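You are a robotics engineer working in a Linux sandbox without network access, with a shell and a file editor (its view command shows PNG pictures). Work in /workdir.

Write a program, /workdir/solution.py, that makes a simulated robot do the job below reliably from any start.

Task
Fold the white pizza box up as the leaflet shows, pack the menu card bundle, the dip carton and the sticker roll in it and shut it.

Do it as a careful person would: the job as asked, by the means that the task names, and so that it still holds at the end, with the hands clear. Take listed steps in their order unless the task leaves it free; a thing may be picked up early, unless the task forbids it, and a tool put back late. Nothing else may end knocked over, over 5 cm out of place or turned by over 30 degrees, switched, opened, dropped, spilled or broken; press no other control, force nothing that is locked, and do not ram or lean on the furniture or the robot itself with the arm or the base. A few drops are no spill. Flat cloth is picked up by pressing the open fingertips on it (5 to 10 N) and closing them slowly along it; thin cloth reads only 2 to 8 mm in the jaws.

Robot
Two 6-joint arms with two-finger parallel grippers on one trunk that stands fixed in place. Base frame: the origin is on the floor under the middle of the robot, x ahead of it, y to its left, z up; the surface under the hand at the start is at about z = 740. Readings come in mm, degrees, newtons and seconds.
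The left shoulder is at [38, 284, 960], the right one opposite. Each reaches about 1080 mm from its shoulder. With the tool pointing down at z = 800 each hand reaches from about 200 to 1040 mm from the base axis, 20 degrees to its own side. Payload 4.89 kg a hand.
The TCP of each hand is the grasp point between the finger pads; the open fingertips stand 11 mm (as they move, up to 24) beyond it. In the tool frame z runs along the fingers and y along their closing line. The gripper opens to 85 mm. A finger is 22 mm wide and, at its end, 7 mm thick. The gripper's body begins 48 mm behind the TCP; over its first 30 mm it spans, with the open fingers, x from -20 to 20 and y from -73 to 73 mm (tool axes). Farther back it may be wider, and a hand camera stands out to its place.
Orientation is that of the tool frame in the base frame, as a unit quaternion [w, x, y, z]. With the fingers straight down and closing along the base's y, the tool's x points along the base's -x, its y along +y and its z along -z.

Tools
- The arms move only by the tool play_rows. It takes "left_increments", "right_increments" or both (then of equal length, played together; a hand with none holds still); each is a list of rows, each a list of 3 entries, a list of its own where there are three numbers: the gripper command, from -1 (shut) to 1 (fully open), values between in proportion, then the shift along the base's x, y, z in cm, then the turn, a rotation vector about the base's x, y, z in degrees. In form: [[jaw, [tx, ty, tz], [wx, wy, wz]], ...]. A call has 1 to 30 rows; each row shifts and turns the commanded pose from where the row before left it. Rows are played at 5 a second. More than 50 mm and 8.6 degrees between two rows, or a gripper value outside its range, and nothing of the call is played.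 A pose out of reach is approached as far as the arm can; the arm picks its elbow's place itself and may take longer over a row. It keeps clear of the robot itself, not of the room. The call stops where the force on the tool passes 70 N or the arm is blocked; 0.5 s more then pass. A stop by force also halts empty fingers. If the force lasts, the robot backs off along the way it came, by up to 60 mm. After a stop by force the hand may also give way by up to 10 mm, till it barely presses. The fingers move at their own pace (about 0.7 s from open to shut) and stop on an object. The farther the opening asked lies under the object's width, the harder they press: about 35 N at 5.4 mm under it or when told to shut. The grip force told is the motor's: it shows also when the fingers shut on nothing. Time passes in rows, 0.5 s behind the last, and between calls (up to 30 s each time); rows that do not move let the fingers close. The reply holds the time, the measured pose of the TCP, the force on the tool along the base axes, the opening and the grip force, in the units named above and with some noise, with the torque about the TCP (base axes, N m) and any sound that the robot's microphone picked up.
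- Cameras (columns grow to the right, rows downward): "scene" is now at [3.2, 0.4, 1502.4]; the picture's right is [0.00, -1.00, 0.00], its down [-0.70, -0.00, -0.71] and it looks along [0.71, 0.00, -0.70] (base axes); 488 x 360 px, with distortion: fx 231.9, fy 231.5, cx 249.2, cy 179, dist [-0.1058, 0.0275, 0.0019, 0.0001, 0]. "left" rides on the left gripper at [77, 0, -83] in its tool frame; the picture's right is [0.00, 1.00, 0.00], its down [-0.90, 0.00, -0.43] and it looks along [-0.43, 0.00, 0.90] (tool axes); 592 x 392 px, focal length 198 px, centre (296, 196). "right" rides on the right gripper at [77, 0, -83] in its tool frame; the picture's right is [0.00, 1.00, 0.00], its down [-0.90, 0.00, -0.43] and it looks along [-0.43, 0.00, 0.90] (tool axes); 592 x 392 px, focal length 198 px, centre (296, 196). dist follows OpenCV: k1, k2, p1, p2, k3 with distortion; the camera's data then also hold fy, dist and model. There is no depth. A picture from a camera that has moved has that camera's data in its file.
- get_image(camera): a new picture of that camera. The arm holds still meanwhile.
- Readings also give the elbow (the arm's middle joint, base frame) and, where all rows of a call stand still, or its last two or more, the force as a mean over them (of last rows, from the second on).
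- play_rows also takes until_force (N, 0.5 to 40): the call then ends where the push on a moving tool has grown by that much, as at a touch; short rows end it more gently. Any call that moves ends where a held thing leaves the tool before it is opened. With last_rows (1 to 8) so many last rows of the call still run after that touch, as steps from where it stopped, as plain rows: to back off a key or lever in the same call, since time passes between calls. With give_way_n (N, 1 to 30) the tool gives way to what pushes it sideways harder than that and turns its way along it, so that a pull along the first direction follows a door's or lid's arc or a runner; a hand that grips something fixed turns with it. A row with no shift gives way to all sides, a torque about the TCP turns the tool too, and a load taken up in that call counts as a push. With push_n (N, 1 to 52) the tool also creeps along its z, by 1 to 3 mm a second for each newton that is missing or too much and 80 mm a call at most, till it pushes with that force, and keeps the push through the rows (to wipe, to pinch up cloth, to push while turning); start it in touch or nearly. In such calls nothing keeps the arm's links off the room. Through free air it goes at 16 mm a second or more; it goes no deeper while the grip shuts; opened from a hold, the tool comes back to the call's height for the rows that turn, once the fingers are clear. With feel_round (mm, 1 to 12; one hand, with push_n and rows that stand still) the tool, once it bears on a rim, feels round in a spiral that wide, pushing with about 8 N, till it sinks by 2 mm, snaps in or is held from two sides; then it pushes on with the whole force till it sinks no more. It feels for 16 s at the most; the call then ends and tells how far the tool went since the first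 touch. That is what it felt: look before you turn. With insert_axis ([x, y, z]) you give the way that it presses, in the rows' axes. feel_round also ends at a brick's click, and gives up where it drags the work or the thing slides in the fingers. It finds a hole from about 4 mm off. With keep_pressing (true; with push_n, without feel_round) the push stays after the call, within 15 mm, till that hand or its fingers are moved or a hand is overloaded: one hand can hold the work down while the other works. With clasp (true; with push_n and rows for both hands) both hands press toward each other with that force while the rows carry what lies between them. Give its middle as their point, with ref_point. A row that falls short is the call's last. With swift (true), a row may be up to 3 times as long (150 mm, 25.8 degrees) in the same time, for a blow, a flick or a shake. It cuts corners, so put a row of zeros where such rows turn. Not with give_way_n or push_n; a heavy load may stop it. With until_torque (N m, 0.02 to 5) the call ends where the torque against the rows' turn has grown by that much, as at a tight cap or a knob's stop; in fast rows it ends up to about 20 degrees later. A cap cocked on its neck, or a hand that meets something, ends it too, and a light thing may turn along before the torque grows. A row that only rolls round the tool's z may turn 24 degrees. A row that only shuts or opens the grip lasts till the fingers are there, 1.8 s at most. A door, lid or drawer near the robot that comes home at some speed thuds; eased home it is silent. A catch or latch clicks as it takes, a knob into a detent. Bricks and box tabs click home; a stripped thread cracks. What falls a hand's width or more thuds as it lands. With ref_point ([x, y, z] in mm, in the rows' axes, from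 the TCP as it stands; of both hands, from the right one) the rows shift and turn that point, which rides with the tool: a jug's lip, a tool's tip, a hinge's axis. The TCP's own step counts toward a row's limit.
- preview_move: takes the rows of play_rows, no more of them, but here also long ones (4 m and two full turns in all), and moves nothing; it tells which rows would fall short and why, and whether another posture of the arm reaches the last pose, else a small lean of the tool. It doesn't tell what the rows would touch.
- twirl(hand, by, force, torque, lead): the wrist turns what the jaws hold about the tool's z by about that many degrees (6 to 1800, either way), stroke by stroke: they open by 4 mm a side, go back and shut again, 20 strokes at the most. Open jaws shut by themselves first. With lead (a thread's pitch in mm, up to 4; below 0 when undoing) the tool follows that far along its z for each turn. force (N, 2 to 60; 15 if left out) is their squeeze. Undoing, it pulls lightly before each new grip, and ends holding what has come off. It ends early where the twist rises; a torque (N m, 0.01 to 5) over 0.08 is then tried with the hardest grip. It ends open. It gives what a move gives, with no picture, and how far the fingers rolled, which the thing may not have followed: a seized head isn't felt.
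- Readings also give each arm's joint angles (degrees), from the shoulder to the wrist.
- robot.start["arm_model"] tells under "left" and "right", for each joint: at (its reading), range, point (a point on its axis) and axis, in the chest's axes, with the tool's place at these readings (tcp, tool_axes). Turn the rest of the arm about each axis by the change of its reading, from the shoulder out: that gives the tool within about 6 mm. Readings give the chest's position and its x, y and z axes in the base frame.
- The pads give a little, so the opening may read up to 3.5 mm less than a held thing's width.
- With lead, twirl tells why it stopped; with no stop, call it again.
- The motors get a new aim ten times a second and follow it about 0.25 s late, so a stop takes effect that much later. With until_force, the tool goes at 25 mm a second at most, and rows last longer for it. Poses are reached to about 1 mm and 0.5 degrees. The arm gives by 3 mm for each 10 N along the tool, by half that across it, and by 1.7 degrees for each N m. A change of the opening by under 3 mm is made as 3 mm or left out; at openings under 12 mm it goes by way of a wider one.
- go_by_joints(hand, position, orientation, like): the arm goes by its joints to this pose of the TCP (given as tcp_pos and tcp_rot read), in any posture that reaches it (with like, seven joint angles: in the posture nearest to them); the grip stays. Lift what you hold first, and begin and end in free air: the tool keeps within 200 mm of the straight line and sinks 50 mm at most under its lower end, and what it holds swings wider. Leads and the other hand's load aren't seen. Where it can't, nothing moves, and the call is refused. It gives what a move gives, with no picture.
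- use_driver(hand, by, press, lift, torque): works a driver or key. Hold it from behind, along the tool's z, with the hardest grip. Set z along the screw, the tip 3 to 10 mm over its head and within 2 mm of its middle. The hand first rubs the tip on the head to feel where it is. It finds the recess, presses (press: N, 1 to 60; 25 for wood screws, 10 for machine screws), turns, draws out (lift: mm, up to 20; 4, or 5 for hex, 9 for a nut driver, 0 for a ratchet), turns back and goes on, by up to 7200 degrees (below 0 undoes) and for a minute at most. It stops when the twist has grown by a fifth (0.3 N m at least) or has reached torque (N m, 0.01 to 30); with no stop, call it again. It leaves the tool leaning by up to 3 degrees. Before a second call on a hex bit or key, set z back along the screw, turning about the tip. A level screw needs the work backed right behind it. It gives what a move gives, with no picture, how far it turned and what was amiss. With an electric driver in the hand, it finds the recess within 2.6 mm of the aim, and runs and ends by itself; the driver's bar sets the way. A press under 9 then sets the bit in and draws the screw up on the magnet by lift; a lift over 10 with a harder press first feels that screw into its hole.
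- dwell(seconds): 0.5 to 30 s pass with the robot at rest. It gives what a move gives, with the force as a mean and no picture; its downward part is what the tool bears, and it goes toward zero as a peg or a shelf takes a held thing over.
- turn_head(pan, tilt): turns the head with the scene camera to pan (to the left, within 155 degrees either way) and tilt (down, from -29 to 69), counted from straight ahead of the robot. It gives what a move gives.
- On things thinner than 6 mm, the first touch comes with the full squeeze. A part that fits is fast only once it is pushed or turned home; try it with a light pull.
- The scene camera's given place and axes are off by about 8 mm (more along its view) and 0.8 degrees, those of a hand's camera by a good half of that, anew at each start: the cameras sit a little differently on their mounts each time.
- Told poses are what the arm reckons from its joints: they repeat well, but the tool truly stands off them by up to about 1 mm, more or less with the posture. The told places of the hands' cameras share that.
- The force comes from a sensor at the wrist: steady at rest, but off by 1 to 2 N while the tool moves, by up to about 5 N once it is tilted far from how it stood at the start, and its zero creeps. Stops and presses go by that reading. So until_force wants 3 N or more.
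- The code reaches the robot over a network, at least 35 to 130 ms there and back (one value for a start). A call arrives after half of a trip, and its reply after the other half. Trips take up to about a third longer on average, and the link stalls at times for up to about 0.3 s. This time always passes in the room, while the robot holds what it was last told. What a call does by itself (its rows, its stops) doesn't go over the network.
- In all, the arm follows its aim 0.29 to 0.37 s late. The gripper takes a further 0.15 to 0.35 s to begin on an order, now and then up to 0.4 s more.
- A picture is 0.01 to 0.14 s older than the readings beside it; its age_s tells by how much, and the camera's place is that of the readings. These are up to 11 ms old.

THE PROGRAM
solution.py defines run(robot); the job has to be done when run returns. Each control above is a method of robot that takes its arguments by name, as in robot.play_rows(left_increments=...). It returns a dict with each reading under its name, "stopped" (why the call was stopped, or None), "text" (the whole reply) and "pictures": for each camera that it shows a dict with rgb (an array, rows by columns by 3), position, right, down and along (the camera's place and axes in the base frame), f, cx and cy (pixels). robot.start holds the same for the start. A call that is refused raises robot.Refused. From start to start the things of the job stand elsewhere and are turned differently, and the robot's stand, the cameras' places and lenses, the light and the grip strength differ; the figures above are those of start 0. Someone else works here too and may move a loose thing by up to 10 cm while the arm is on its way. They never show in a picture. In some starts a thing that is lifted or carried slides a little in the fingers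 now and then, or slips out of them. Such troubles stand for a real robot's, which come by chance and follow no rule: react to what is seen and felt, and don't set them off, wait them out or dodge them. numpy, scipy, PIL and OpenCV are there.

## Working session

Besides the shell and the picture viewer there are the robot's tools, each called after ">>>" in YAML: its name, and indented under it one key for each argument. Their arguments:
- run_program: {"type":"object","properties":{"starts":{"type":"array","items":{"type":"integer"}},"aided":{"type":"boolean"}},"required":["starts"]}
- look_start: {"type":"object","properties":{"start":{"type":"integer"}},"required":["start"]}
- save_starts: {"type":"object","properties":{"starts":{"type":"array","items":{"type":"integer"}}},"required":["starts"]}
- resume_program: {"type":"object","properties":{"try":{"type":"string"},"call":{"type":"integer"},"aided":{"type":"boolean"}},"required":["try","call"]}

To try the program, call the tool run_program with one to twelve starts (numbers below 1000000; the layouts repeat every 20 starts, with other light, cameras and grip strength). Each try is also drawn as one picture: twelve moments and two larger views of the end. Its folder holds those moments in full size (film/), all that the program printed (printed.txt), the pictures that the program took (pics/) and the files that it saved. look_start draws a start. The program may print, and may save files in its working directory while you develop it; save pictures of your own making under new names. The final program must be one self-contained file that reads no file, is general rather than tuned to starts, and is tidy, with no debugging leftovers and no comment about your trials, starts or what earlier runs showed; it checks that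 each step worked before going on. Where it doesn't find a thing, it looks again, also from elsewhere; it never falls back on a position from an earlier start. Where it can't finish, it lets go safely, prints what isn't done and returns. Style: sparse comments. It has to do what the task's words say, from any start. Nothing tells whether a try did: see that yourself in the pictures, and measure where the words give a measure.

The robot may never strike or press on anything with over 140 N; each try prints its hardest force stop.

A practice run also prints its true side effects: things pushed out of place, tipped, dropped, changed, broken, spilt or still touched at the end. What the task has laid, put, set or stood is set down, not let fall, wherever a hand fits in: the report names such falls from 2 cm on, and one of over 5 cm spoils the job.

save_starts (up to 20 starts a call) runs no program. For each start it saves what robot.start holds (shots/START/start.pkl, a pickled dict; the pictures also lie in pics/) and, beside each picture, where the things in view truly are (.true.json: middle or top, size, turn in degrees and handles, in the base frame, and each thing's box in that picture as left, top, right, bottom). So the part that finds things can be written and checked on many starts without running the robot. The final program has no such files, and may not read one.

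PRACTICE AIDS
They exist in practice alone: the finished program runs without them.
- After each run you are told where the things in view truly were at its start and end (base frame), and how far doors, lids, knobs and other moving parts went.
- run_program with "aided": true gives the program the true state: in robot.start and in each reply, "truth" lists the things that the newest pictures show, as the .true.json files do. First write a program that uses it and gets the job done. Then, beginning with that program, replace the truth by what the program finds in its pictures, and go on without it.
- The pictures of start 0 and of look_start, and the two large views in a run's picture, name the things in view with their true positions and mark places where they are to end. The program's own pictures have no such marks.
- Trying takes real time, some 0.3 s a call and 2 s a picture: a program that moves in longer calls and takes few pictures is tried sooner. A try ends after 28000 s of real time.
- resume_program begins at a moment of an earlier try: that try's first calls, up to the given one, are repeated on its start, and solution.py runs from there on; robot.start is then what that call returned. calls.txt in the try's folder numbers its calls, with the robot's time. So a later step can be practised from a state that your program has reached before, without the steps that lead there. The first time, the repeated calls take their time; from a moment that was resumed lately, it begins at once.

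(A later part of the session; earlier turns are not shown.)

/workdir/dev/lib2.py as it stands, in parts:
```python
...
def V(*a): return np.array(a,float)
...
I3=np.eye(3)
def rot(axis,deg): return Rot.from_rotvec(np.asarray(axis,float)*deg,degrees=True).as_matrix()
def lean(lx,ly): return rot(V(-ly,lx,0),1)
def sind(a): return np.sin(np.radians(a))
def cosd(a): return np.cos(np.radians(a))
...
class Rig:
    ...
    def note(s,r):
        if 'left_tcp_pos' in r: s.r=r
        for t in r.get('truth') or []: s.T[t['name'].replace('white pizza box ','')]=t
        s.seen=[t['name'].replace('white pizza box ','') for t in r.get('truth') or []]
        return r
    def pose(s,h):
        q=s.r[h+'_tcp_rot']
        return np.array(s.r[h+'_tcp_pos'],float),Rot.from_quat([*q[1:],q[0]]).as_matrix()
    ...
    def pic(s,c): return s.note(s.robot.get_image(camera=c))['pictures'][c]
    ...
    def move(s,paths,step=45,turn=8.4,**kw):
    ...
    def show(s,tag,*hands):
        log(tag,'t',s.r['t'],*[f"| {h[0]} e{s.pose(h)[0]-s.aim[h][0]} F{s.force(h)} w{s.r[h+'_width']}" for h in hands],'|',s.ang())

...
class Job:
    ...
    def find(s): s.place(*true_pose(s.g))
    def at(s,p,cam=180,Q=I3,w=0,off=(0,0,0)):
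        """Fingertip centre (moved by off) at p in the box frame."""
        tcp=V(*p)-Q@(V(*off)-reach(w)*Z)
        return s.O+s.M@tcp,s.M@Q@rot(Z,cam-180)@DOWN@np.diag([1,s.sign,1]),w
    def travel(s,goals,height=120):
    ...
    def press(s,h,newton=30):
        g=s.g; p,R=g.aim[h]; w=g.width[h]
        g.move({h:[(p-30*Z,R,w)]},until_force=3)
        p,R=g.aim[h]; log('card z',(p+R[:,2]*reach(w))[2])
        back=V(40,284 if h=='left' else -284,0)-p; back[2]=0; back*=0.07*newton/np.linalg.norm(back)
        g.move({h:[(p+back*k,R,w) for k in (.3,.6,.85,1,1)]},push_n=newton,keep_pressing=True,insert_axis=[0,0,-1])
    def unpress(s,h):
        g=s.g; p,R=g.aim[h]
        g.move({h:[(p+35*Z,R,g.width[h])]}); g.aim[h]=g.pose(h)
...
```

View /workdir/tmp/m.png

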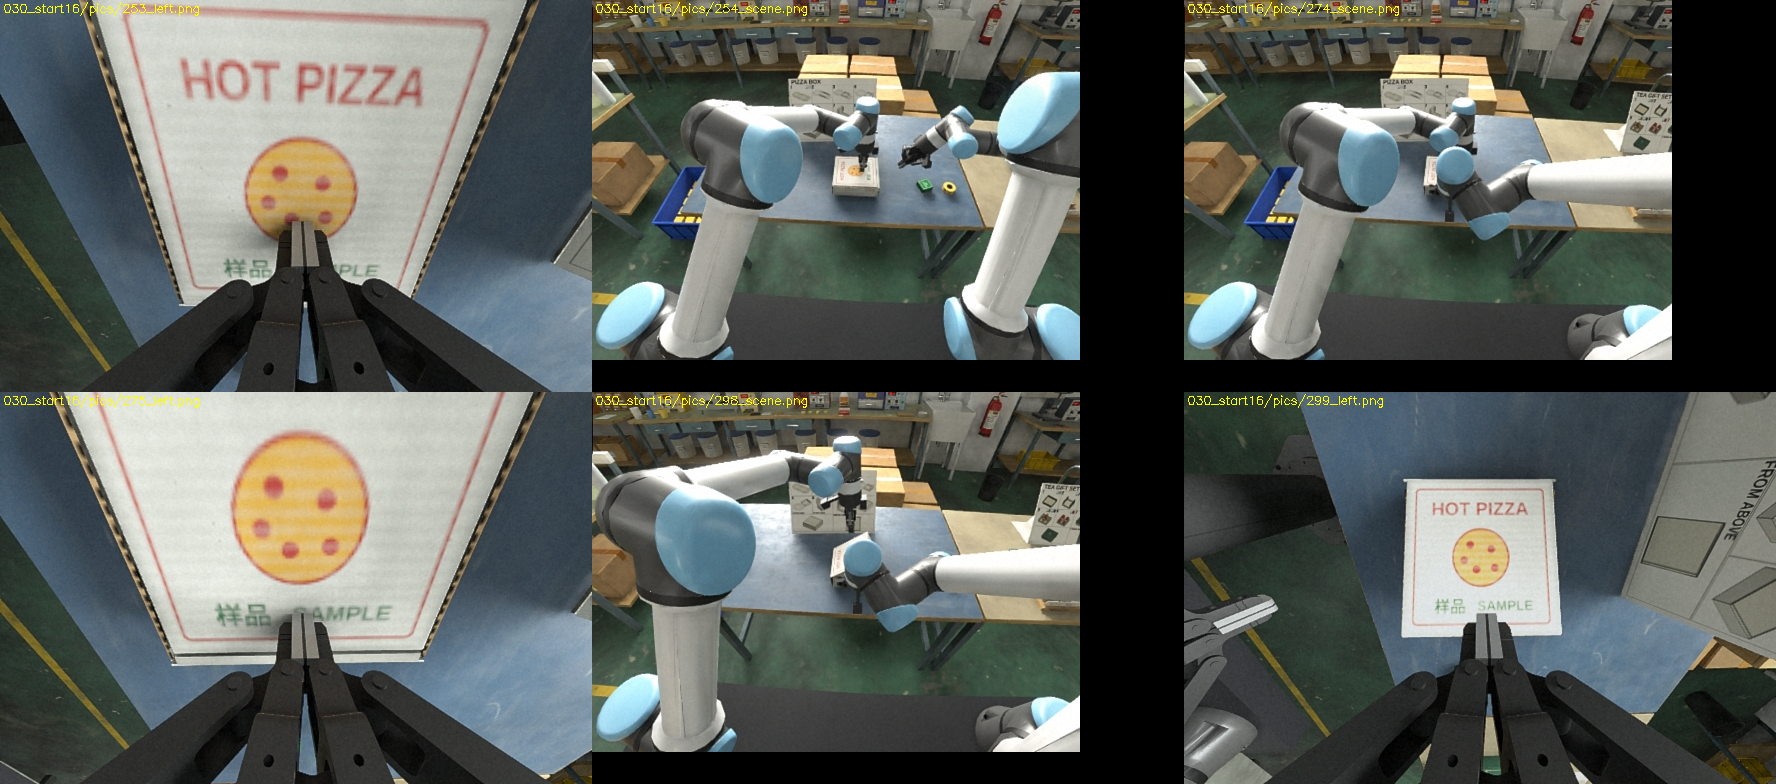

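```bash
cd /workdir
cat > dev/e8.py <<'EOF'
def run(robot):
    j=Job(robot); g=j.g
    j.travel({j.L:j.at((0,400,120),90),j.F:j.at((0,-70,15),180,lean(0,-30))})
    j.press(j.F,35); g.pic(j.L); g.pic('scene'); j.find(); g.show('ready')
    h=j.L; u=Y; Q=rot(np.cross(Z,u),4); H=V(0,144.5,1.5)
    def P(a,r): return j.at(H+(r*cosd(a)+1.5*sind(a))*u+(r*sind(a)-1.5*cosd(a))*Z,90,Q,0,-11*u)
    L=217
    p,R,_=P(0,L+5); j.travel({h:(p+10*Z,R,0)})
    g.move({h:[(p-10*Z,R,0)]},until_force=3)
    dz=(g.aim[h][0]-p)[2]-1
    def P2(a,r):
        p,R,w=P(a,r); return p+dz*Z,R,w
    g.move({h:[P2(0,L-k) for k in (0,3,5)]}); g.show('bite',h)
    for aa in ((1,2,3,4),(6,8,10),(13,16,20),(25,30),(35,40),(45,50),(55,60)):
        g.move({h:[P2(a,L-5) for a in aa]}); g.show(f'a{aa[-1]}',h)
    def S(a,r): return j.at(H+(r*cosd(a)+1.5*sind(a))*u+(r*sind(a)-1.5*cosd(a))*Z,90,I3,0,-11*u)
    for a,r in ((75,208),(90,200),(105,190),(120,175),(135,165),(150,160),(163,160)):
        g.move({h:[S(a-7,r),S(a,r)]}); g.show(f's{a}',h)
    g.move({h:[S(140,170),S(120,200),S(100,240),S(100,270)]}); g.pic('scene'); g.show('off',h)
    g.note(robot.dwell(seconds=5)); g.show('rest')
    def B(a,r): return j.at(H+(r*cosd(a)-1.5*sind(a))*u+(r*sind(a)+1.5*cosd(a))*Z,90,I3,0,11*u)
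    g.move({h:[B(118,250),B(115,200)]})
    for a,r in ((90,195),(70,190),(50,185),(30,165),(15,160),(0,160)):
        g.move({h:[B(a+10,r),B(a,r)]}); g.show(f'b{a}',h)
    for k in range(3): g.note(robot.dwell(seconds=3)); g.show('held',h)
    g.move({h:[B(a,160) for a in (10,20,30,45,60)]+[B(70,260)]}); g.pic('scene'); g.show('off',h)
    for k in range(3): g.note(robot.dwell(seconds=6)); g.show('rest',h)
EOF
cat dev/lib2.py dev/e8.py > solution.py
```

```text
(no output)
```

>>> run_program:
  starts: [16]
  aided: true

```text
start 16: the program ran to its end; ended at 80 s after 40 calls; force stops 0; side effects: pizza is still touched; picture: runs/031_start16/film.png
truly, at the start (base frame, mm): white pizza box middle [656.0, 1.0, 741.0], turned 2.0 degrees; menu card bundle middle [650.0, 486.0, 749.0], turned 155.0 degrees; white pizza box inside top [656.0, 3.0, 743.0], turned 2.0 degrees; dip carton middle [657.0, -266.0, 752.0], turned 23.0 degrees; sticker roll middle [626.0, -421.0, 751.0], turned 28.0 degrees; white pizza box inner wall middle [663.0, -176.0, 741.0], turned to -0.0 degrees (shut 90.0, open 0.0); white pizza box left lid wing middle [545.0, 232.0, 741.0], turned to 0.0 degrees (shut 90.0, open 0.0); white pizza box left back ear middle [539.0, 115.0, 741.0], turned to 0.0 degrees (shut 90.0, open 0.0); white pizza box lid middle [647.0, 232.0, 741.0], turned to 0.0 degrees (shut 90.0, open 0.0); white pizza box wall top middle [661.0, -147.0, 741.0], turned to -0.0 degrees (shut 90.0, open 0.0); white pizza box back wall middle [652.0, 120.0, 741.0], turned to -0.0 degrees (shut 90.0, open 0.0); white pizza box front wall middle [660.0, -117.0, 741.0], turned to -0.0 degrees (shut 90.0, open 0.0); white pizza box lid flap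 middle [643.0, 341.0, 741.0], turned to 0.0 degrees (shut 90.0, open 0.0); white pizza box left front ear middle [547.0, -120.0, 741.0], turned to -0.0 degrees (shut 90.0, open 0.0); white pizza box right lid wing middle [750.0, 240.0, 741.0], turned to 0.0 degrees (shut 90.0, open 0.0); white pizza box left side middle [543.0, -3.0, 741.0], turned to 0.0 degrees (shut 90.0, open 0.0)
truly, at the end (base frame, mm): white pizza box middle [657.0, 1.0, 741.0], turned 2.0 degrees; menu card bundle middle [650.0, 486.0, 749.0], turned 155.0 degrees; white pizza box inside top [656.0, 3.0, 743.0], turned 2.0 degrees; dip carton middle [657.0, -266.0, 752.0], turned 23.0 degrees; sticker roll middle [626.0, -421.0, 751.0], turned 28.0 degrees; white pizza box front wall middle [661.0, -117.0, 742.0], turned to 0.0 degrees (shut 90.0, open 0.0); white pizza box wall top middle [662.0, -147.0, 742.0], turned to -0.0 degrees (shut 90.0, open 0.0); white pizza box inner wall middle [663.0, -176.0, 742.0], turned to -0.0 degrees (shut 90.0, open 0.0); white pizza box right front ear middle [774.0, -112.0, 742.0], turned to 0.0 degrees (shut 90.0, open 0.0); white pizza box left front ear middle [548.0, -121.0, 742.0], turned to 0.0 degrees (shut 90.0, open 0.0); white pizza box right side middle [770.0, 5.0, 741.0], turned to 0.0 degrees (shut 90.0, open 0.0); white pizza box left side middle [543.0, -3.0, 741.0], turned to 0.0 degrees (shut 90.0, open 0.0); white pizza box back wall middle [652.0, 119.0, 741.0], turned to -0.0 degrees (shut 90.0, open 0.0); white pizza box right back ear middle [765.0, 123.0, 742.0], turned to -0.0 degrees (shut 90.0, open 0.0); white pizza box left back ear middle [539.0, 114.0, 742.0], turned to 0.0 degrees (shut 90.0, open 0.0); white pizza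 box lid middle [648.0, 232.0, 747.0], turned to 3.6 degrees (shut 90.0, open 0.0)
truly, parts that move: white pizza box inner wall turns from 90 (shut) to 0 (open) degrees: -0 at the start, -0 to -0 on the way, -0 at the end; white pizza box left lid wing turns from 90 (shut) to 0 (open) degrees: 0 at the start, 0 to 0 on the way, -0 at the end; white pizza box left back ear turns from 90 (shut) to 0 (open) degrees: 0 at the start, 0 to 0 on the way, 0 at the end; white pizza box lid turns from 90 (shut) to 0 (open) degrees: 0 at the start, 0 to 57.1 on the way, 3.6 at the end; white pizza box wall top turns from 90 (shut) to 0 (open) degrees: -0 at the start, -0 to -0 on the way, -0 at the end; white pizza box back wall turns from 90 (shut) to 0 (open) degrees: -0 at the start, -0 to -0 on the way, -0 at the end; white pizza box front wall turns from 90 (shut) to 0 (open) degrees: -0 at the start, -0 to -0 on the way, 0 at the end; white pizza box lid flap turns from 90 (shut) to 0 (open) degrees: 0 at the start, 0 to 12.2 on the way, 7.8 at the end
```

```bash
cd /workdir; dev/last
```

```text
/workdir/runs/031_start16
ready t 6.4 | box 656 1 741 2.0 0
bite t 11.2 | l e[-0.2 5. 1.1] F[-2.5 14.2 4. ]  656 1 741 2.0 0
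a4 t 12.7 | l e[ 0.1 4.6 -0.2] F[ 0.3 14. 0.2]  656 1 741 2.0 0 lid=4
a10 t 14.1 | l e[0. 4.4 0.4] F[ 0.2 13. 1.2]  656 1 741 2.0 0 lid=8 lf=6
a20 t 15.4 | l e[0.2 4.3 1.4] F[-0.2 10.8 2.4]  656 1 741 2.0 0 lid=16 lf=10
a30 t 16.6 | l e[-0.1 3.4 2. ] F[-0.6 9.4 4. ]  656 1 741 2.0 0 lid=27 lf=12
a40 t 17.8 | l e[-0.1 2.8 2.5] F[-1.6 9.2 6.2]  656 1 741 2.0 0 lid=37 lf=12
a50 t 18.9 | l e[-0.2 2.7 3. ] F[-1.3 7.7 7.2]  656 1 741 2.0 0 lid=47 lf=12
a60 t 20.1 | l e[-0.3 1.6 3.8] F[-1.6 5.6 7.3]  656 1 741 2.0 0 lid=57 lf=12
s75 t 21.3 | l e[-0. 0.2 -0.1] F[ 0. 0.4 -0.1]  656 1 741 2.0 0 lid=16 lf=8
s90 t 23.3 | l e[1.1 0.7 0.1] F[0.2 0.2 0.1]  656 1 741 2.0 0 lid=16
s105 t 24.5 | l e[ 0.3 0.5 -0.4] F[0. 0.1 0.1]  656 1 741 2.0 0 lid=16
s120 t 25.6 | l e[ 0.8 0.3 -0.2] F[-0.2 -0.4 -0.4]  656 1 741 2.0 0 lid=16
s135 t 26.8 | l e[ 1.1 0.2 -0.1] F[0.3 0. 0.2]  656 1 741 2.0 0 lid=16
s150 t 28.0 | l e[0.6 0.6 0.3] F[ 0. -0.1 0.1]  656 1 741 2.0 0 lid=16
s163 t 29.1 | l e[0.7 0.9 0.1] F[0.1 0.1 0.2]  656 1 741 2.0 0 lid=16
off t 31.3 | l e[ 0.9 0.3 -0.3] F[-0.2 0.1 -0.5]  656 1 741 2.0 0 lid=16
rest t 37.0 | box 656 1 741 2.0 0 lid=16
b90 t 40.1 | l e[0.6 1. 0.2] F[-0.3 -0.1 -0.2]  656 1 741 2.0 0 lid=16
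b70 t 42.1 | l e[ 0.7 0.5 -0.4] F[ 0. -0.1 -0.1]  656 1 741 2.0 0 lid=16 lf=8
b50 t 43.3 | l e[1.2 0.2 0. ] F[ 0.2 0. -0.4]  656 1 741 2.0 0 lid=16 lf=8
b30 t 44.5 | l e[ 0.4 -0.7 -0.1] F[0.1 0. 0. ]  656 1 741 2.0 0 lid=16 lf=8
b15 t 45.6 | l e[ 1. -0.7 -0.1] F[ 0.2 -0.1 0. ]  656 1 741 2.0 0 lid=15 lf=8
b0 t 46.8 | l e[ 0.8 -0.4 0.1] F[-0.2 0.2 0.4]  656 1 741 2.0 0 lf=8
held t 50.4 | l e[ 0.7 -0.4 0. ] F[-0.2 -0.3 0.3]  656 1 741 2.0 0 lf=8
held t 53.9 | l e[ 0.7 -0.4 0. ] F[-0.2 -0.1 0.2]  656 1 741 2.0 0 lf=8
held t 57.5 | l e[ 0.7 -0.4 0. ] F[-0.2 0. 0.4]  656 1 741 2.0 0 lf=8
off t 59.9 | l e[ 0.9 -0.5 -0. ] F[-0.2 -0.5 -0.2]  656 1 741 2.0 0 lid=4
rest t 66.5 | l e[ 1. -0.5 -0.3] F[ 0.2 -0.3 -0.4]  656 1 741 2.0 0 lid=4
rest t 73.1 | l e[ 1. -0.5 -0.3] F[-0.1 -0.4 -0.4]  656 1 741 2.0 0 lid=4
rest t 79.7 | l e[ 1. -0.5 -0.3] F[ 0. -0.1 -0.4]  657 1 741 2.0 0 lid=4
```

```bash
cd /workdir; cat > dev/e8.py <<'EOF'
def run(robot):
    j=Job(robot); g=j.g
    j.travel({j.L:j.at((0,400,120),90),j.F:j.at((0,-70,15),180,lean(0,-30))})
    j.press(j.F,35); g.pic(j.L); g.pic('scene'); j.find(); g.show('ready')
    h=j.L; u=Y; Q=rot(np.cross(Z,u),4); H=V(0,144.5,1.5)
    def P(a,r,deep=0): return j.at(H+(r*cosd(a)+1.5*sind(a))*u+(r*sind(a)-1.5*cosd(a)-deep)*Z,90,Q,0,-11*u)
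    L=217
    p,R,_=P(0,L+5); j.travel({h:(p+10*Z,R,0)})
    g.move({h:[(p-10*Z,R,0)]},until_force=3)
    dz=(g.aim[h][0]-p)[2]-1
    def P2(a,r,deep=0):
        p,R,w=P(a,r,deep); return p+dz*Z,R,w
    g.move({h:[P2(0,L-k) for k in (0,3,5)]}); g.show('bite',h)
    g.move({h:[P2(a,L-5) for a in (1,2,3,4,6,8,10,13,16,20,24,28,32,36)]}); g.show('pried',h)
    g.move({h:[P2(a,L-2,d) for a,d in ((39,6),(42,13),(45,20))]}); g.show('slid',h)
    g.move({h:[P2(a,L,22) for a in (52,60,68,76,84,92)]}); g.show('up',h)
    def S(a,r): return j.at(H+(r*cosd(a)+1.5*sind(a))*u+(r*sind(a)-1.5*cosd(a))*Z,90,I3,0,-11*u)
    for a,r in ((105,185),(120,170),(135,160),(150,155),(165,155)):
        g.move({h:[S(a-7,r),S(a,r)]}); g.show(f's{a}',h)
    g.move({h:[S(140,170),S(120,190),S(100,200),S(85,210),S(80,260)]}); g.pic('scene'); g.show('off',h)
    g.note(robot.dwell(seconds=5)); g.show('rest')
    def B(a,r): return j.at(H+(r*cosd(a)-1.5*sind(a))*u+(r*sind(a)+1.5*cosd(a))*Z,90,I3,0,11*u)
    g.move({h:[B(118,260),B(115,200)]})
    for a,r in ((90,195),(70,190),(50,185),(30,165),(15,160),(0,160)):
        g.move({h:[B(a+10,r),B(a,r)]}); g.show(f'b{a}',h)
    for k in range(3): g.note(robot.dwell(seconds=3)); g.show('held',h)
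    g.move({h:[B(a,160) for a in (10,20,30,45,60)]+[B(70,260)]}); g.pic('scene'); g.show('off',h)
    for k in range(3): g.note(robot.dwell(seconds=6)); g.show('rest',h)
EOF
cat dev/lib2.py dev/e8.py > solution.py
```

```text
(no output)
```

>>> run_program:
  starts: [16]
  aided: true

```text
start 16: the program ran to its end; ended at 75 s after 34 calls; force stops 0; side effects: pizza is still touched; picture: runs/032_start16/film.png
truly, at the start (base frame, mm): white pizza box middle [656.0, 1.0, 741.0], turned 2.0 degrees; menu card bundle middle [650.0, 486.0, 749.0], turned 155.0 degrees; white pizza box inside top [656.0, 3.0, 743.0], turned 2.0 degrees; dip carton middle [657.0, -266.0, 752.0], turned 23.0 degrees; sticker roll middle [626.0, -421.0, 751.0], turned 28.0 degrees; white pizza box inner wall middle [663.0, -176.0, 741.0], turned to -0.0 degrees (shut 90.0, open 0.0); white pizza box left lid wing middle [545.0, 232.0, 741.0], turned to 0.0 degrees (shut 90.0, open 0.0); white pizza box left back ear middle [539.0, 115.0, 741.0], turned to 0.0 degrees (shut 90.0, open 0.0); white pizza box lid middle [647.0, 232.0, 741.0], turned to 0.0 degrees (shut 90.0, open 0.0); white pizza box wall top middle [661.0, -147.0, 741.0], turned to -0.0 degrees (shut 90.0, open 0.0); white pizza box back wall middle [652.0, 120.0, 741.0], turned to -0.0 degrees (shut 90.0, open 0.0); white pizza box front wall middle [660.0, -117.0, 741.0], turned to -0.0 degrees (shut 90.0, open 0.0); white pizza box lid flap middle [643.0, 341.0, 741.0], turned to 0.0 degrees (shut 90.0, open 0.0); white pizza box left front ear middle [547.0, -120.0, 741.0], turned to -0.0 degrees (shut 90.0, open 0.0); white pizza box right lid wing middle [750.0, 240.0, 741.0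], turned to 0.0 degrees (shut 90.0, open 0.0); white pizza box left side middle [543.0, -3.0, 741.0], turned to 0.0 degrees (shut 90.0, open 0.0)
truly, at the end (base frame, mm): white pizza box middle [657.0, 1.0, 741.0], turned 2.0 degrees; menu card bundle middle [650.0, 486.0, 749.0], turned 155.0 degrees; white pizza box inside top [656.0, 3.0, 743.0], turned 2.0 degrees; dip carton middle [657.0, -266.0, 752.0], turned 23.0 degrees; sticker roll middle [626.0, -421.0, 751.0], turned 28.0 degrees; white pizza box front wall middle [661.0, -117.0, 742.0], turned to 0.0 degrees (shut 90.0, open 0.0); white pizza box wall top middle [662.0, -147.0, 742.0], turned to -0.0 degrees (shut 90.0, open 0.0); white pizza box inner wall middle [663.0, -176.0, 742.0], turned to -0.0 degrees (shut 90.0, open 0.0); white pizza box right front ear middle [774.0, -112.0, 742.0], turned to 0.0 degrees (shut 90.0, open 0.0); white pizza box left front ear middle [548.0, -120.0, 742.0], turned to 0.0 degrees (shut 90.0, open 0.0); white pizza box right side middle [770.0, 5.0, 741.0], turned to 0.0 degrees (shut 90.0, open 0.0); white pizza box left side middle [543.0, -3.0, 741.0], turned to 0.0 degrees (shut 90.0, open 0.0); white pizza box back wall middle [652.0, 119.0, 741.0], turned to -0.0 degrees (shut 90.0, open 0.0); white pizza box right back ear middle [765.0, 123.0, 742.0], turned to -0.0 degrees (shut 90.0, open 0.0); white pizza box left back ear middle [539.0, 114.0, 742.0], turned to -0.0 degrees (shut 90.0, open 0.0); white pizza box lid middle [648.0, 232.0, 746.0], turned to 3.0 degrees (shut 90.0, open 0.0)
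truly, parts that move: white pizza box inner wall turns from 90 (shut) to 0 (open) degrees: -0 at the start, -0 to -0 on the way, -0 at the end; white pizza box left lid wing turns from 90 (shut) to 0 (open) degrees: 0 at the start, 0 to 0 on the way, -0 at the end; white pizza box left back ear turns from 90 (shut) to 0 (open) degrees: 0 at the start, 0 to 0 on the way, -0 at the end; white pizza box lid turns from 90 (shut) to 0 (open) degrees: 0 at the start, 0 to 33 on the way, 3 at the end; white pizza box wall top turns from 90 (shut) to 0 (open) degrees: -0 at the start, -0 to -0 on the way, -0 at the end; white pizza box back wall turns from 90 (shut) to 0 (open) degrees: -0 at the start, -0 to -0 on the way, -0 at the end; white pizza box front wall turns from 90 (shut) to 0 (open) degrees: -0 at the start, -0 to -0 on the way, 0 at the end; white pizza box lid flap turns from 90 (shut) to 0 (open) degrees: 0 at the start, 0 to 12.6 on the way, 11.1 at the end
```

```bash
cd /workdir; dev/last
```

```text
/workdir/runs/032_start16
ready t 6.4 | box 656 1 741 2.0 0
bite t 11.1 | l e[-0.2 5. 1.1] F[-2.7 14.2 4.2]  656 1 741 2.0 0
pried t 14.7 | l e[0. 3. 2.1] F[-0.8 9.3 5.4]  656 1 741 2.0 0 lid=33 lf=13
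slid t 17.0 | l e[ 0.6 0. -0.3] F[ 0.1 0.5 -0.5]  656 1 741 2.0 0 lid=6 lf=11
up t 19.0 | l e[ 0.3 0.4 -0.2] F[ 0.1 0.2 -0.4]  656 1 741 2.0 0 lid=6
s105 t 20.2 | l e[1.4 0.2 0. ] F[ 0.3 0.2 -0.5]  656 1 741 2.0 0 lid=6
s120 t 21.3 | l e[ 0.7 0. -0.3] F[0. 0. 0.]  656 1 741 2.0 0 lid=6
s135 t 22.5 | l e[0.9 0.4 0.2] F[ 0.3 0.3 -0.1]  656 1 741 2.0 0 lid=6
s150 t 23.6 | l e[0.9 0.5 0.1] F[0. 0.2 0.1]  656 1 741 2.0 0 lid=6
s165 t 24.8 | l e[ 0.5 -0.2 0.1] F[0.1 0. 0.2]  656 1 741 2.0 0 lid=6
off t 27.5 | l e[ 0. -0. -0.6] F[-0.3 0.1 -0.1]  656 1 741 2.0 0 lid=6
rest t 33.2 | box 656 1 741 2.0 0 lid=6
b90 t 36.7 | l e[ 0.7 0.1 -0.7] F[-0.1 -0.1 0. ]  656 1 741 2.0 0 lid=6
b70 t 37.9 | l e[ 0.6 -0.2 0.2] F[ 0.3 -0.1 -0.3]  656 1 741 2.0 0 lid=6
b50 t 39.0 | l e[ 0.8 0.1 -0.6] F[ 0.2 -0.1 0.1]  656 1 741 2.0 0 lid=6 lf=11
b30 t 40.1 | l e[ 1.2 -0.9 -0.2] F[ 0.2 0.1 -0.1]  656 1 741 2.0 0 lid=6 lf=11
b15 t 41.3 | l e[ 0.6 -0.1 0.1] F[ 0.2 0. -0.1]  656 1 741 2.0 0 lid=6 lf=11
b0 t 42.5 | l e[ 0.8 -0.3 -0.2] F[-0.1 -0.2 0.4]  656 1 741 2.0 0 lf=11
held t 46.0 | l e[ 0.8 -0.1 -0.2] F[-0.3 -0.2 0.3]  656 1 741 2.0 0 lf=11
held t 49.6 | l e[ 0.8 -0.1 -0.2] F[-0.3 0. 0.3]  656 1 741 2.0 0 lf=11
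held t 53.2 | l e[ 0.8 -0.1 -0.2] F[0. 0. 0.6]  656 1 741 2.0 0 lf=11
off t 55.5 | l e[ 0.2 -0.3 0.2] F[ 0. -0.1 -0.2]  656 1 741 2.0 0 lid=3
rest t 62.2 | l e[ 0.4 -0.1 0.3] F[ 0.1 -0.1 -0.1]  656 1 741 2.0 0 lid=3
rest t 68.7 | l e[ 0.4 -0.1 0.3] F[ 0. 0. -0.2]  656 1 741 2.0 0 lid=3
rest t 75.3 | l e[ 0.4 -0.1 0.3] F[ 0.1 0. -0.2]  657 1 741 2.0 0 lid=3
```

```bash
cd /workdir; python3 - <<'EOF'
s=open('dev/e8.py').read()
a=s.index("    g.move({h:[P2(a,L-5) for a in (1,2"); b=s.index("    def S(a,r)")
s=s[:a]+'''    g.move({h:[P2(a,L-5) for a in (1,2,3,4,6,8,10,13,16,20,25,30,35,40,45,50,55,60,60,60,60,60,60)]}); g.show('pried',h)
    g.move({h:[P2(a,L-4) for a in (52,44,36,28,20)]+[P2(19,L+8)]}); g.show('let',h)
    g.move({h:[P2(12,L+8,25),P2(14,L-3,25)]+[P2(a,L-3,25) for a in (18,22,26,32,38,45)]}); g.show('slid',h)
    g.move({h:[P2(a,L,25) for a in (52,60,68,76,84,92)]}); g.show('up',h)
'''+s[b:]
open('dev/e8.py','w').write(s)
EOF
cat dev/lib2.py dev/e8.py > solution.py
```

```text
(no output)
```

>>> run_program:
  starts: [16]
  aided: true

```text
start 16: the program ran to its end; ended at 81 s after 35 calls; force stops 0; side effects: pizza is still touched; picture: runs/033_start16/film.png
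truly, at the start (base frame, mm): white pizza box middle [656.0, 1.0, 741.0], turned 2.0 degrees; menu card bundle middle [650.0, 486.0, 749.0], turned 155.0 degrees; white pizza box inside top [656.0, 3.0, 743.0], turned 2.0 degrees; dip carton middle [657.0, -266.0, 752.0], turned 23.0 degrees; sticker roll middle [626.0, -421.0, 751.0], turned 28.0 degrees; white pizza box inner wall middle [663.0, -176.0, 741.0], turned to -0.0 degrees (shut 90.0, open 0.0); white pizza box left lid wing middle [545.0, 232.0, 741.0], turned to 0.0 degrees (shut 90.0, open 0.0); white pizza box left back ear middle [539.0, 115.0, 741.0], turned to 0.0 degrees (shut 90.0, open 0.0); white pizza box lid middle [647.0, 232.0, 741.0], turned to 0.0 degrees (shut 90.0, open 0.0); white pizza box wall top middle [661.0, -147.0, 741.0], turned to -0.0 degrees (shut 90.0, open 0.0); white pizza box back wall middle [652.0, 120.0, 741.0], turned to -0.0 degrees (shut 90.0, open 0.0); white pizza box front wall middle [660.0, -117.0, 741.0], turned to -0.0 degrees (shut 90.0, open 0.0); white pizza box lid flap middle [643.0, 341.0, 741.0], turned to 0.0 degrees (shut 90.0, open 0.0); white pizza box left front ear middle [547.0, -120.0, 741.0], turned to -0.0 degrees (shut 90.0, open 0.0); white pizza box right lid wing middle [750.0, 240.0, 741.0], turned to 0.0 degrees (shut 90.0, open 0.0); white pizza box left side middle [543.0, -3.0, 741.0], turned to 0.0 degrees (shut 90.0, open 0.0)
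truly, at the end (base frame, mm): white pizza box middle [657.0, 1.0, 741.0], turned 2.0 degrees; menu card bundle middle [650.0, 486.0, 749.0], turned 155.0 degrees; white pizza box inside top [657.0, 3.0, 743.0], turned 2.0 degrees; dip carton middle [657.0, -266.0, 752.0], turned 23.0 degrees; sticker roll middle [626.0, -421.0, 751.0], turned 28.0 degrees; white pizza box front wall middle [661.0, -117.0, 741.0], turned to 0.0 degrees (shut 90.0, open 0.0); white pizza box wall top middle [662.0, -147.0, 741.0], turned to -0.0 degrees (shut 90.0, open 0.0); white pizza box inner wall middle [663.0, -176.0, 741.0], turned to -0.0 degrees (shut 90.0, open 0.0); white pizza box right front ear middle [774.0, -112.0, 741.0], turned to 0.0 degrees (shut 90.0, open 0.0); white pizza box left front ear middle [548.0, -120.0, 741.0], turned to 0.0 degrees (shut 90.0, open 0.0); white pizza box right side middle [770.0, 5.0, 741.0], turned to 0.0 degrees (shut 90.0, open 0.0); white pizza box left side middle [544.0, -3.0, 741.0], turned to 0.0 degrees (shut 90.0, open 0.0); white pizza box back wall middle [652.0, 119.0, 741.0], turned to -0.0 degrees (shut 90.0, open 0.0); white pizza box right back ear middle [765.0, 123.0, 742.0], turned to -0.0 degrees (shut 90.0, open 0.0); white pizza box left back ear middle [539.0, 114.0, 742.0], turned to 0.0 degrees (shut 90.0, open 0.0); white pizza box lid middle [648.0, 232.0, 742.0], turned to 0.4 degrees (shut 90.0, open 0.0)
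truly, parts that move: white pizza box inner wall turns from 90 (shut) to 0 (open) degrees: -0 at the start, -0 to -0 on the way, -0 at the end; white pizza box left lid wing turns from 90 (shut) to 0 (open) degrees: 0 at the start, -0.3 to 0 on the way, -0.2 at the end; white pizza box left back ear turns from 90 (shut) to 0 (open) degrees: 0 at the start, 0 to 0 on the way, 0 at the end; white pizza box lid turns from 90 (shut) to 0 (open) degrees: 0 at the start, 0 to 157.2 on the way, 0.4 at the end; white pizza box wall top turns from 90 (shut) to 0 (open) degrees: -0 at the start, -0 to -0 on the way, -0 at the end; white pizza box back wall turns from 90 (shut) to 0 (open) degrees: -0 at the start, -0 to 10.1 on the way, -0 at the end; white pizza box front wall turns from 90 (shut) to 0 (open) degrees: -0 at the start, -0 to -0 on the way, 0 at the end; white pizza box lid flap turns from 90 (shut) to 0 (open) degrees: 0 at the start, -7.1 to 12.7 on the way, -0.9 at the end
```

```bash
cd /workdir; dev/last
```

```text
/workdir/runs/033_start16
ready t 6.4 | box 656 1 741 2.0 0
bite t 11.3 | l e[0.2 4.7 1.3] F[-2.2 15.8 4. ]  656 1 741 2.0 0
pried t 16.6 | l e[-0. 1.5 3.5] F[-2.2 5.7 7.7]  656 1 741 2.0 0 lid=57 lf=13
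let t 18.8 | l e[-0.2 0.4 0.4] F[ 0.3 0.1 -0.4]  656 1 741 2.0 0 lid=20 lf=1
slid t 22.2 | l e[0.8 0.2 0.1] F[-0.3 0.8 -0.1]  656 1 741 2.0 0 lid=41 lf=1
up t 24.2 | l e[ 1.3 -0.2 -0.8] F[ 0. 0.7 -0.2]  656 1 741 2.0 0 lid=81 lf=2
s105 t 25.4 | l e[ 1. 0.2 -0.4] F[0.4 1. 0.3]  656 1 741 2.0 0 lid=96 lf=2
s120 t 26.5 | l e[ 0.6 -1. 1.9] F[ 0.5 -2.2 5.1]  656 1 741 2.0 0 lid=120 lf=2
s135 t 27.7 | l e[ 1.3 0.2 -0.1] F[0.2 0.6 0.4]  656 1 741 2.0 0 lid=130 lf=1
s150 t 28.8 | l e[ 1.1 -0.1 0.2] F[0.3 0.5 0.4]  656 1 741 2.0 0 bw=6 lid=146 lf=1
s165 t 30.0 | l e[ 1.2 -0.1 1.4] F[0.3 2.5 3.6]  656 1 741 2.0 0 bw=10 lid=157 lf=-7
off t 32.7 | l e[ 0.7 -0. -0.5] F[ 0.1 -0.2 -0.2]  656 1 741 2.0 0 lid=75 lf=-1
rest t 38.4 | box 656 1 741 2.0 0 lid=75 lf=-1
b90 t 41.9 | l e[ 0.9 -0.3 0.2] F[-0.3 -0.1 -0.1]  656 1 741 2.0 0 lid=75 lf=-1
b70 t 43.1 | l e[0.6 0. 0. ] F[-0.1 0. 0.1]  656 1 741 2.0 0 lid=70 lf=-1
b50 t 44.2 | l e[ 1.2 -0.7 0.1] F[ 0. -0.1 0. ]  657 1 741 2.0 0 lid=50 lf=-1
b30 t 45.4 | l e[ 0.8 -0.2 0.2] F[0. 0. 0.1]  657 1 741 2.0 0 lid=30 lf=-1
b15 t 46.5 | l e[ 1.1 -0.5 -0.3] F[0. 0.1 0.2]  657 1 741 2.0 0 lid=15 lf=-1
b0 t 47.7 | l e[ 0.9 -0.4 -0.1] F[0.3 0.3 0.5]  657 1 741 2.0 0 lf=-1
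held t 51.3 | l e[ 0.8 -0.7 -0.3] F[0. 0.1 0.3]  657 1 741 2.0 0 lf=-1
held t 54.9 | l e[ 0.8 -0.7 -0.3] F[-0.1 0.1 0.4]  657 1 741 2.0 0 lf=-1
held t 58.4 | l e[ 0.8 -0.7 -0.3] F[0.3 0.1 0.3]  657 1 741 2.0 0 lf=-1
off t 60.8 | l e[ 1. -0.3 0.2] F[ 0.3 0.1 -0.6]  657 1 741 2.0 0
rest t 67.4 | l e[ 1.1 -0.2 0.1] F[ 0.3 0.4 -0.4]  657 1 741 2.0 0
rest t 74.0 | l e[ 1.2 -0.2 0.1] F[ 0.2 0.5 -0.6]  657 1 741 2.0 0
rest t 80.6 | l e[ 1.2 -0.2 0.1] F[ 0.3 0.3 -0.6]  657 1 741 2.0 0
```

```bash
cd /workdir
cat > tmp/lay.py <<'EOF'
import pickle,json,numpy as np,cv2
def ortho(p,res=3,z=740):
    xs=np.arange(1300,250,-res); ys=np.arange(900,-900,-res)
    P=np.stack(np.broadcast_arrays(xs[:,None],ys[None,:],z),-1).astype(float)-np.array(p['position'])
    c=P@np.array([p['right'],p['down'],p['along']]).T
    x,y=c[...,0]/c[...,2],c[...,1]/c[...,2]
    d=p.get('dist')
    if d is not None:
        r=x*x+y*y; k=1+d[0]*r+d[1]*r*r
        x,y=x*k+2*d[2]*x*y+d[3]*(r+2*x*x),y*k+d[2]*(r+2*y*y)+2*d[3]*x*y
    u=(x*p['f']+p['cx']).astype('f4'); v=(y*p.get('fy',p['f'])+p['cy']).astype('f4'); u[c[...,2]<1]=-9
    return cv2.remap(np.ascontiguousarray(p['rgb'][...,::-1]),u,v,cv2.INTER_LINEAR)
ims=[]
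for i in range(20):
    s=pickle.load(open(f'shots/{i}/start.pkl','rb'))
    o=ortho(s['pictures']['scene'],4)
    f=lambda x,y:(int((900-y)/4),int((1300-x)/4))
    for y in (420,-420): cv2.circle(o,f(60,y),925//4,(0,255,255),1)
    cv2.drawMarker(o,f(650,0),(0,0,255),0,8)
    cv2.putText(o,str(i),(5,20),0,.7,(0,255,255),2); ims.append(o)
cv2.imwrite('tmp/m.png',np.vstack([np.hstack(ims[k:k+4]) for k in range(0,20,4)]))
EOF
python3 tmp/lay.py
```

```text
(no output)
```

View /workdir/tmp/m.png

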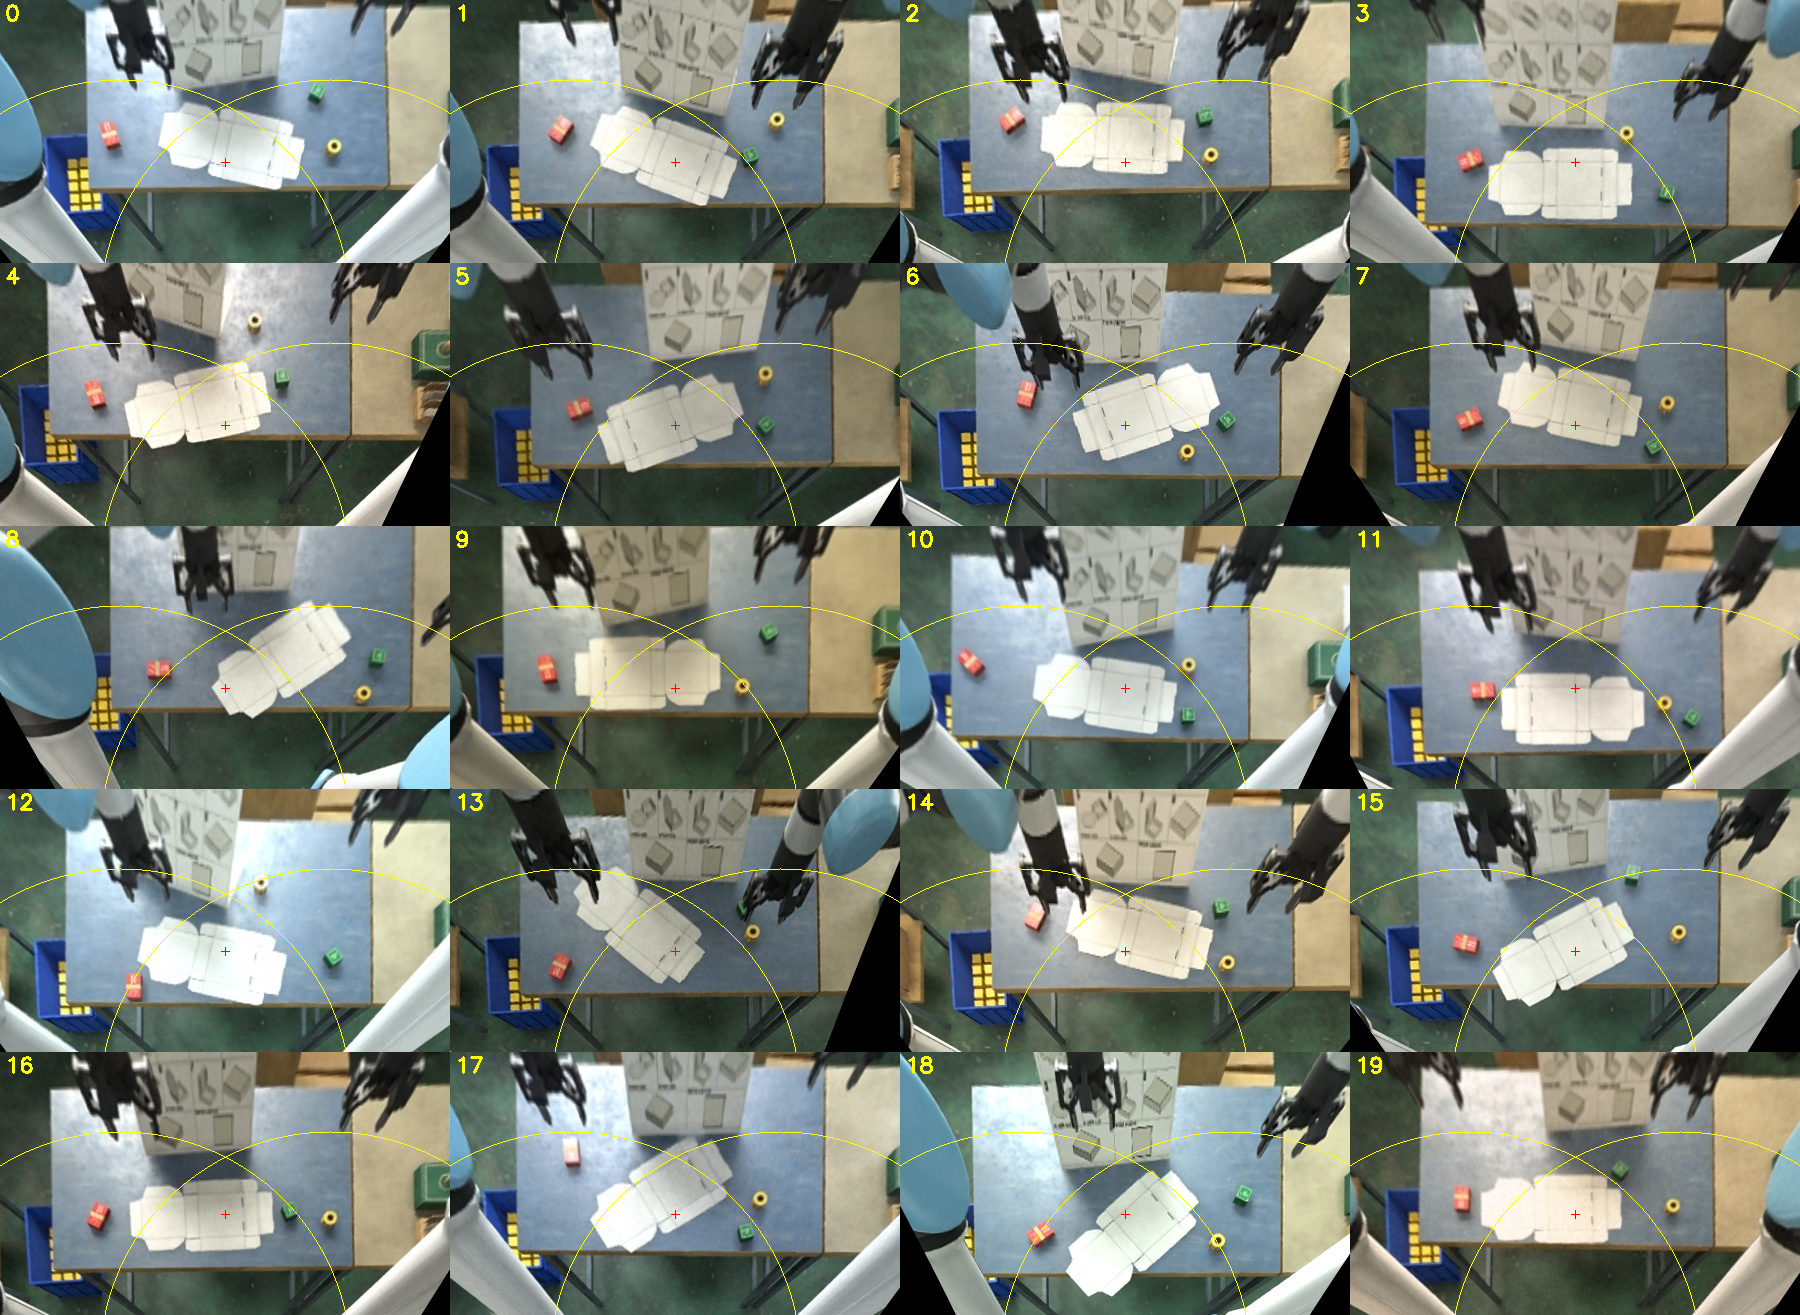

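```bash
cd /workdir; cat > dev/e9.py <<'EOF'
def run(robot):
    j=Job(robot); g=j.g; g.width[j.L]=0; g.width[j.F]=0
    g.pic(j.L); g.pic('scene'); j.find(); g.show('ready')
    h=j.L; u=Y; Q=rot(np.cross(Z,u),4); H=V(0,144.5,1.5)
    def P(a,r,deep=0): return j.at(H+(r*cosd(a)+1.5*sind(a))*u+(r*sind(a)-1.5*cosd(a)-deep)*Z,90,Q,0,-11*u)
    L=217
    p,R,_=P(0,L+5); j.travel({h:(p+10*Z,R,0)})
    g.move({h:[(p-10*Z,R,0)]},until_force=3)
    dz=(g.aim[h][0]-p)[2]-1
    def P2(a,r,deep=0):
        p,R,w=P(a,r,deep); return p+dz*Z,R,w
    g.move({h:[P2(0,L-k) for k in (0,3,5)]}); g.show('bite',h)
    g.move({h:[P2(a,L-5) for a in (1,2,3,4,6,8,10,13,16,20,25,30,35,40,45,50,55,60,60,60,60,60,60)]}); g.show('pried',h)
    g.move({h:[P2(a,L-4) for a in (56,52,48,44)]+[P2(42,L+8)]}); g.show('let',h)
    g.note(robot.dwell(seconds=3)); g.show('rest',h)
    g.move({h:[P2(15,L+8,25),P2(17,L-3,25)]+[P2(a,L-3,25) for a in (22,26,32,38,45)]}); g.show('slid',h)
    g.move({h:[P2(a,L,25) for a in (52,60,68,76,84,92,100)]+[P2(100,L,25)]*2}); g.show('up',h)
    g.move({h:[P2(a,L,25) for a in (80,60,45)]}); g.show('off',h)
    for k in range(2): g.note(robot.dwell(seconds=4)); g.show('rest',h)
    g.move({h:[P2(a,L,25) for a in (60,80,100)]+[P2(100,L,25)]*2}); g.show('up',h)
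    for k in range(3): g.note(robot.dwell(seconds=3)); g.show('held',h)
    g.move({h:[P2(a,L,25) for a in (80,60,45)]}); g.show('off',h)
    for k in range(2): g.note(robot.dwell(seconds=4)); g.show('rest',h)
    j.unpress(j.F)
    h=j.F
    for w,n in ((85,5),(0,5),(85,12)):
        j.travel({h:j.at((0,-20,15),180,I3,w)}); 
        p,R=g.aim[h]; g.move({h:[(p-30*Z,R,w)]},until_force=3); p,R=g.aim[h]
        g.move({h:[(p,R,w)]*3},push_n=n); p,R=g.aim[h]=g.pose(h); g.pic(h); g.show('down',h)
        g.move({h:[(p-30*X,rot(Z,10)@R,w)]},step=8,turn=2,push_n=n); g.pic(h); g.show('dragged',h); g.aim[h]=g.pose(h)
        j.unpress(h); g.pic(h); j.find()
EOF
cat dev/lib2.py dev/e9.py > solution.py
```

```text
(no output)
```

>>> resume_program:
  try: "033_start16"
  call: 35
  aided: true

```text
start 16: the program ran to its end; ended at 164 s after 45 calls; force stops 0; side effects: none; picture: runs/034_start16/film.png
truly, at the start (base frame, mm): white pizza box middle [656.0, 1.0, 741.0], turned 2.0 degrees; menu card bundle middle [650.0, 486.0, 749.0], turned 155.0 degrees; white pizza box inside top [656.0, 3.0, 743.0], turned 2.0 degrees; dip carton middle [657.0, -266.0, 752.0], turned 23.0 degrees; sticker roll middle [626.0, -421.0, 751.0], turned 28.0 degrees; white pizza box inner wall middle [663.0, -176.0, 741.0], turned to -0.0 degrees (shut 90.0, open 0.0); white pizza box left lid wing middle [545.0, 232.0, 741.0], turned to 0.0 degrees (shut 90.0, open 0.0); white pizza box left back ear middle [539.0, 115.0, 741.0], turned to 0.0 degrees (shut 90.0, open 0.0); white pizza box lid middle [647.0, 232.0, 741.0], turned to 0.0 degrees (shut 90.0, open 0.0); white pizza box wall top middle [661.0, -147.0, 741.0], turned to -0.0 degrees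 (shut 90.0, open 0.0); white pizza box back wall middle [652.0, 120.0, 741.0], turned to -0.0 degrees (shut 90.0, open 0.0); white pizza box front wall middle [660.0, -117.0, 741.0], turned to -0.0 degrees (shut 90.0, open 0.0); white pizza box lid flap middle [643.0, 341.0, 741.0], turned to 0.0 degrees (shut 90.0, open 0.0); white pizza box left front ear middle [547.0, -120.0, 741.0], turned to -0.0 degrees (shut 90.0, open 0.0); white pizza box right lid wing middle [750.0, 240.0, 741.0], turned to 0.0 degrees (shut 90.0, open 0.0); white pizza box left side middle [543.0, -3.0, 741.0], turned to 0.0 degrees (shut 90.0, open 0.0)
truly, at the end (base frame, mm): white pizza box middle [585.0, -1.0, 742.0], turned 10.0 degrees; menu card bundle middle [650.0, 486.0, 749.0], turned 155.0 degrees; white pizza box inside top [585.0, 0.0, 743.0], turned 10.0 degrees; dip carton middle [657.0, -266.0, 752.0], turned 23.0 degrees; white pizza box front wall middle [605.0, -118.0, 742.0], turned to 0.0 degrees (shut 90.0, open 0.0); white pizza box left side middle [474.0, -20.0, 742.0], turned to 0.0 degrees (shut 90.0, open 0.0); white pizza box right side middle [697.0, 18.0, 742.0], turned to 0.0 degrees (shut 90.0, open 0.0); white pizza box wall top middle [610.0, -147.0, 742.0], turned to -0.0 degrees (shut 90.0, open 0.0); white pizza box back wall middle [566.0, 115.0, 742.0], turned to -0.0 degrees (shut 90.0, open 0.0); white pizza box right lid wing middle [647.0, 246.0, 757.0], turned to -0.2 degrees (shut 90.0, open 0.0); white pizza box left front ear middle [494.0, -136.0, 742.0], turned to 0.0 degrees (shut 90.0, open 0.0); white pizza box right front ear middle [717.0, -98.0, 742.0], turned to 0.0 degrees (shut 90.0, open 0.0); white pizza box inner wall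 middle [615.0, -176.0, 742.0], turned to -0.0 degrees (shut 90.0, open 0.0); white pizza box lid flap middle [529.0, 331.0, 774.0], turned to -0.9 degrees (shut 90.0, open 0.0); white pizza box left back ear middle [454.0, 96.0, 742.0], turned to 0.0 degrees (shut 90.0, open 0.0); white pizza box right back ear middle [677.0, 134.0, 742.0], turned to 0.0 degrees (shut 90.0, open 0.0)
truly, parts that move: white pizza box inner wall turns from 90 (shut) to 0 (open) degrees: -0 at the start, -0 to -0 on the way, -0 at the end; white pizza box left lid wing turns from 90 (shut) to 0 (open) degrees: 0 at the start, -0.3 to 0 on the way, -0.2 at the end; white pizza box left back ear turns from 90 (shut) to 0 (open) degrees: 0 at the start, 0 to 0 on the way, 0 at the end; white pizza box lid turns from 90 (shut) to 0 (open) degrees: 0 at the start, 0 to 157.2 on the way, 9.8 at the end; white pizza box wall top turns from 90 (shut) to 0 (open) degrees: -0 at the start, -0 to -0 on the way, -0 at the end; white pizza box back wall turns from 90 (shut) to 0 (open) degrees: -0 at the start, -0 to 10.1 on the way, -0 at the end; white pizza box front wall turns from 90 (shut) to 0 (open) degrees: -0 at the start, -0 to -0 on the way, 0 at the end; white pizza box lid flap turns from 90 (shut) to 0 (open) degrees: 0 at the start, -7.1 to 12.7 on the way, -0.9 at the end
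```

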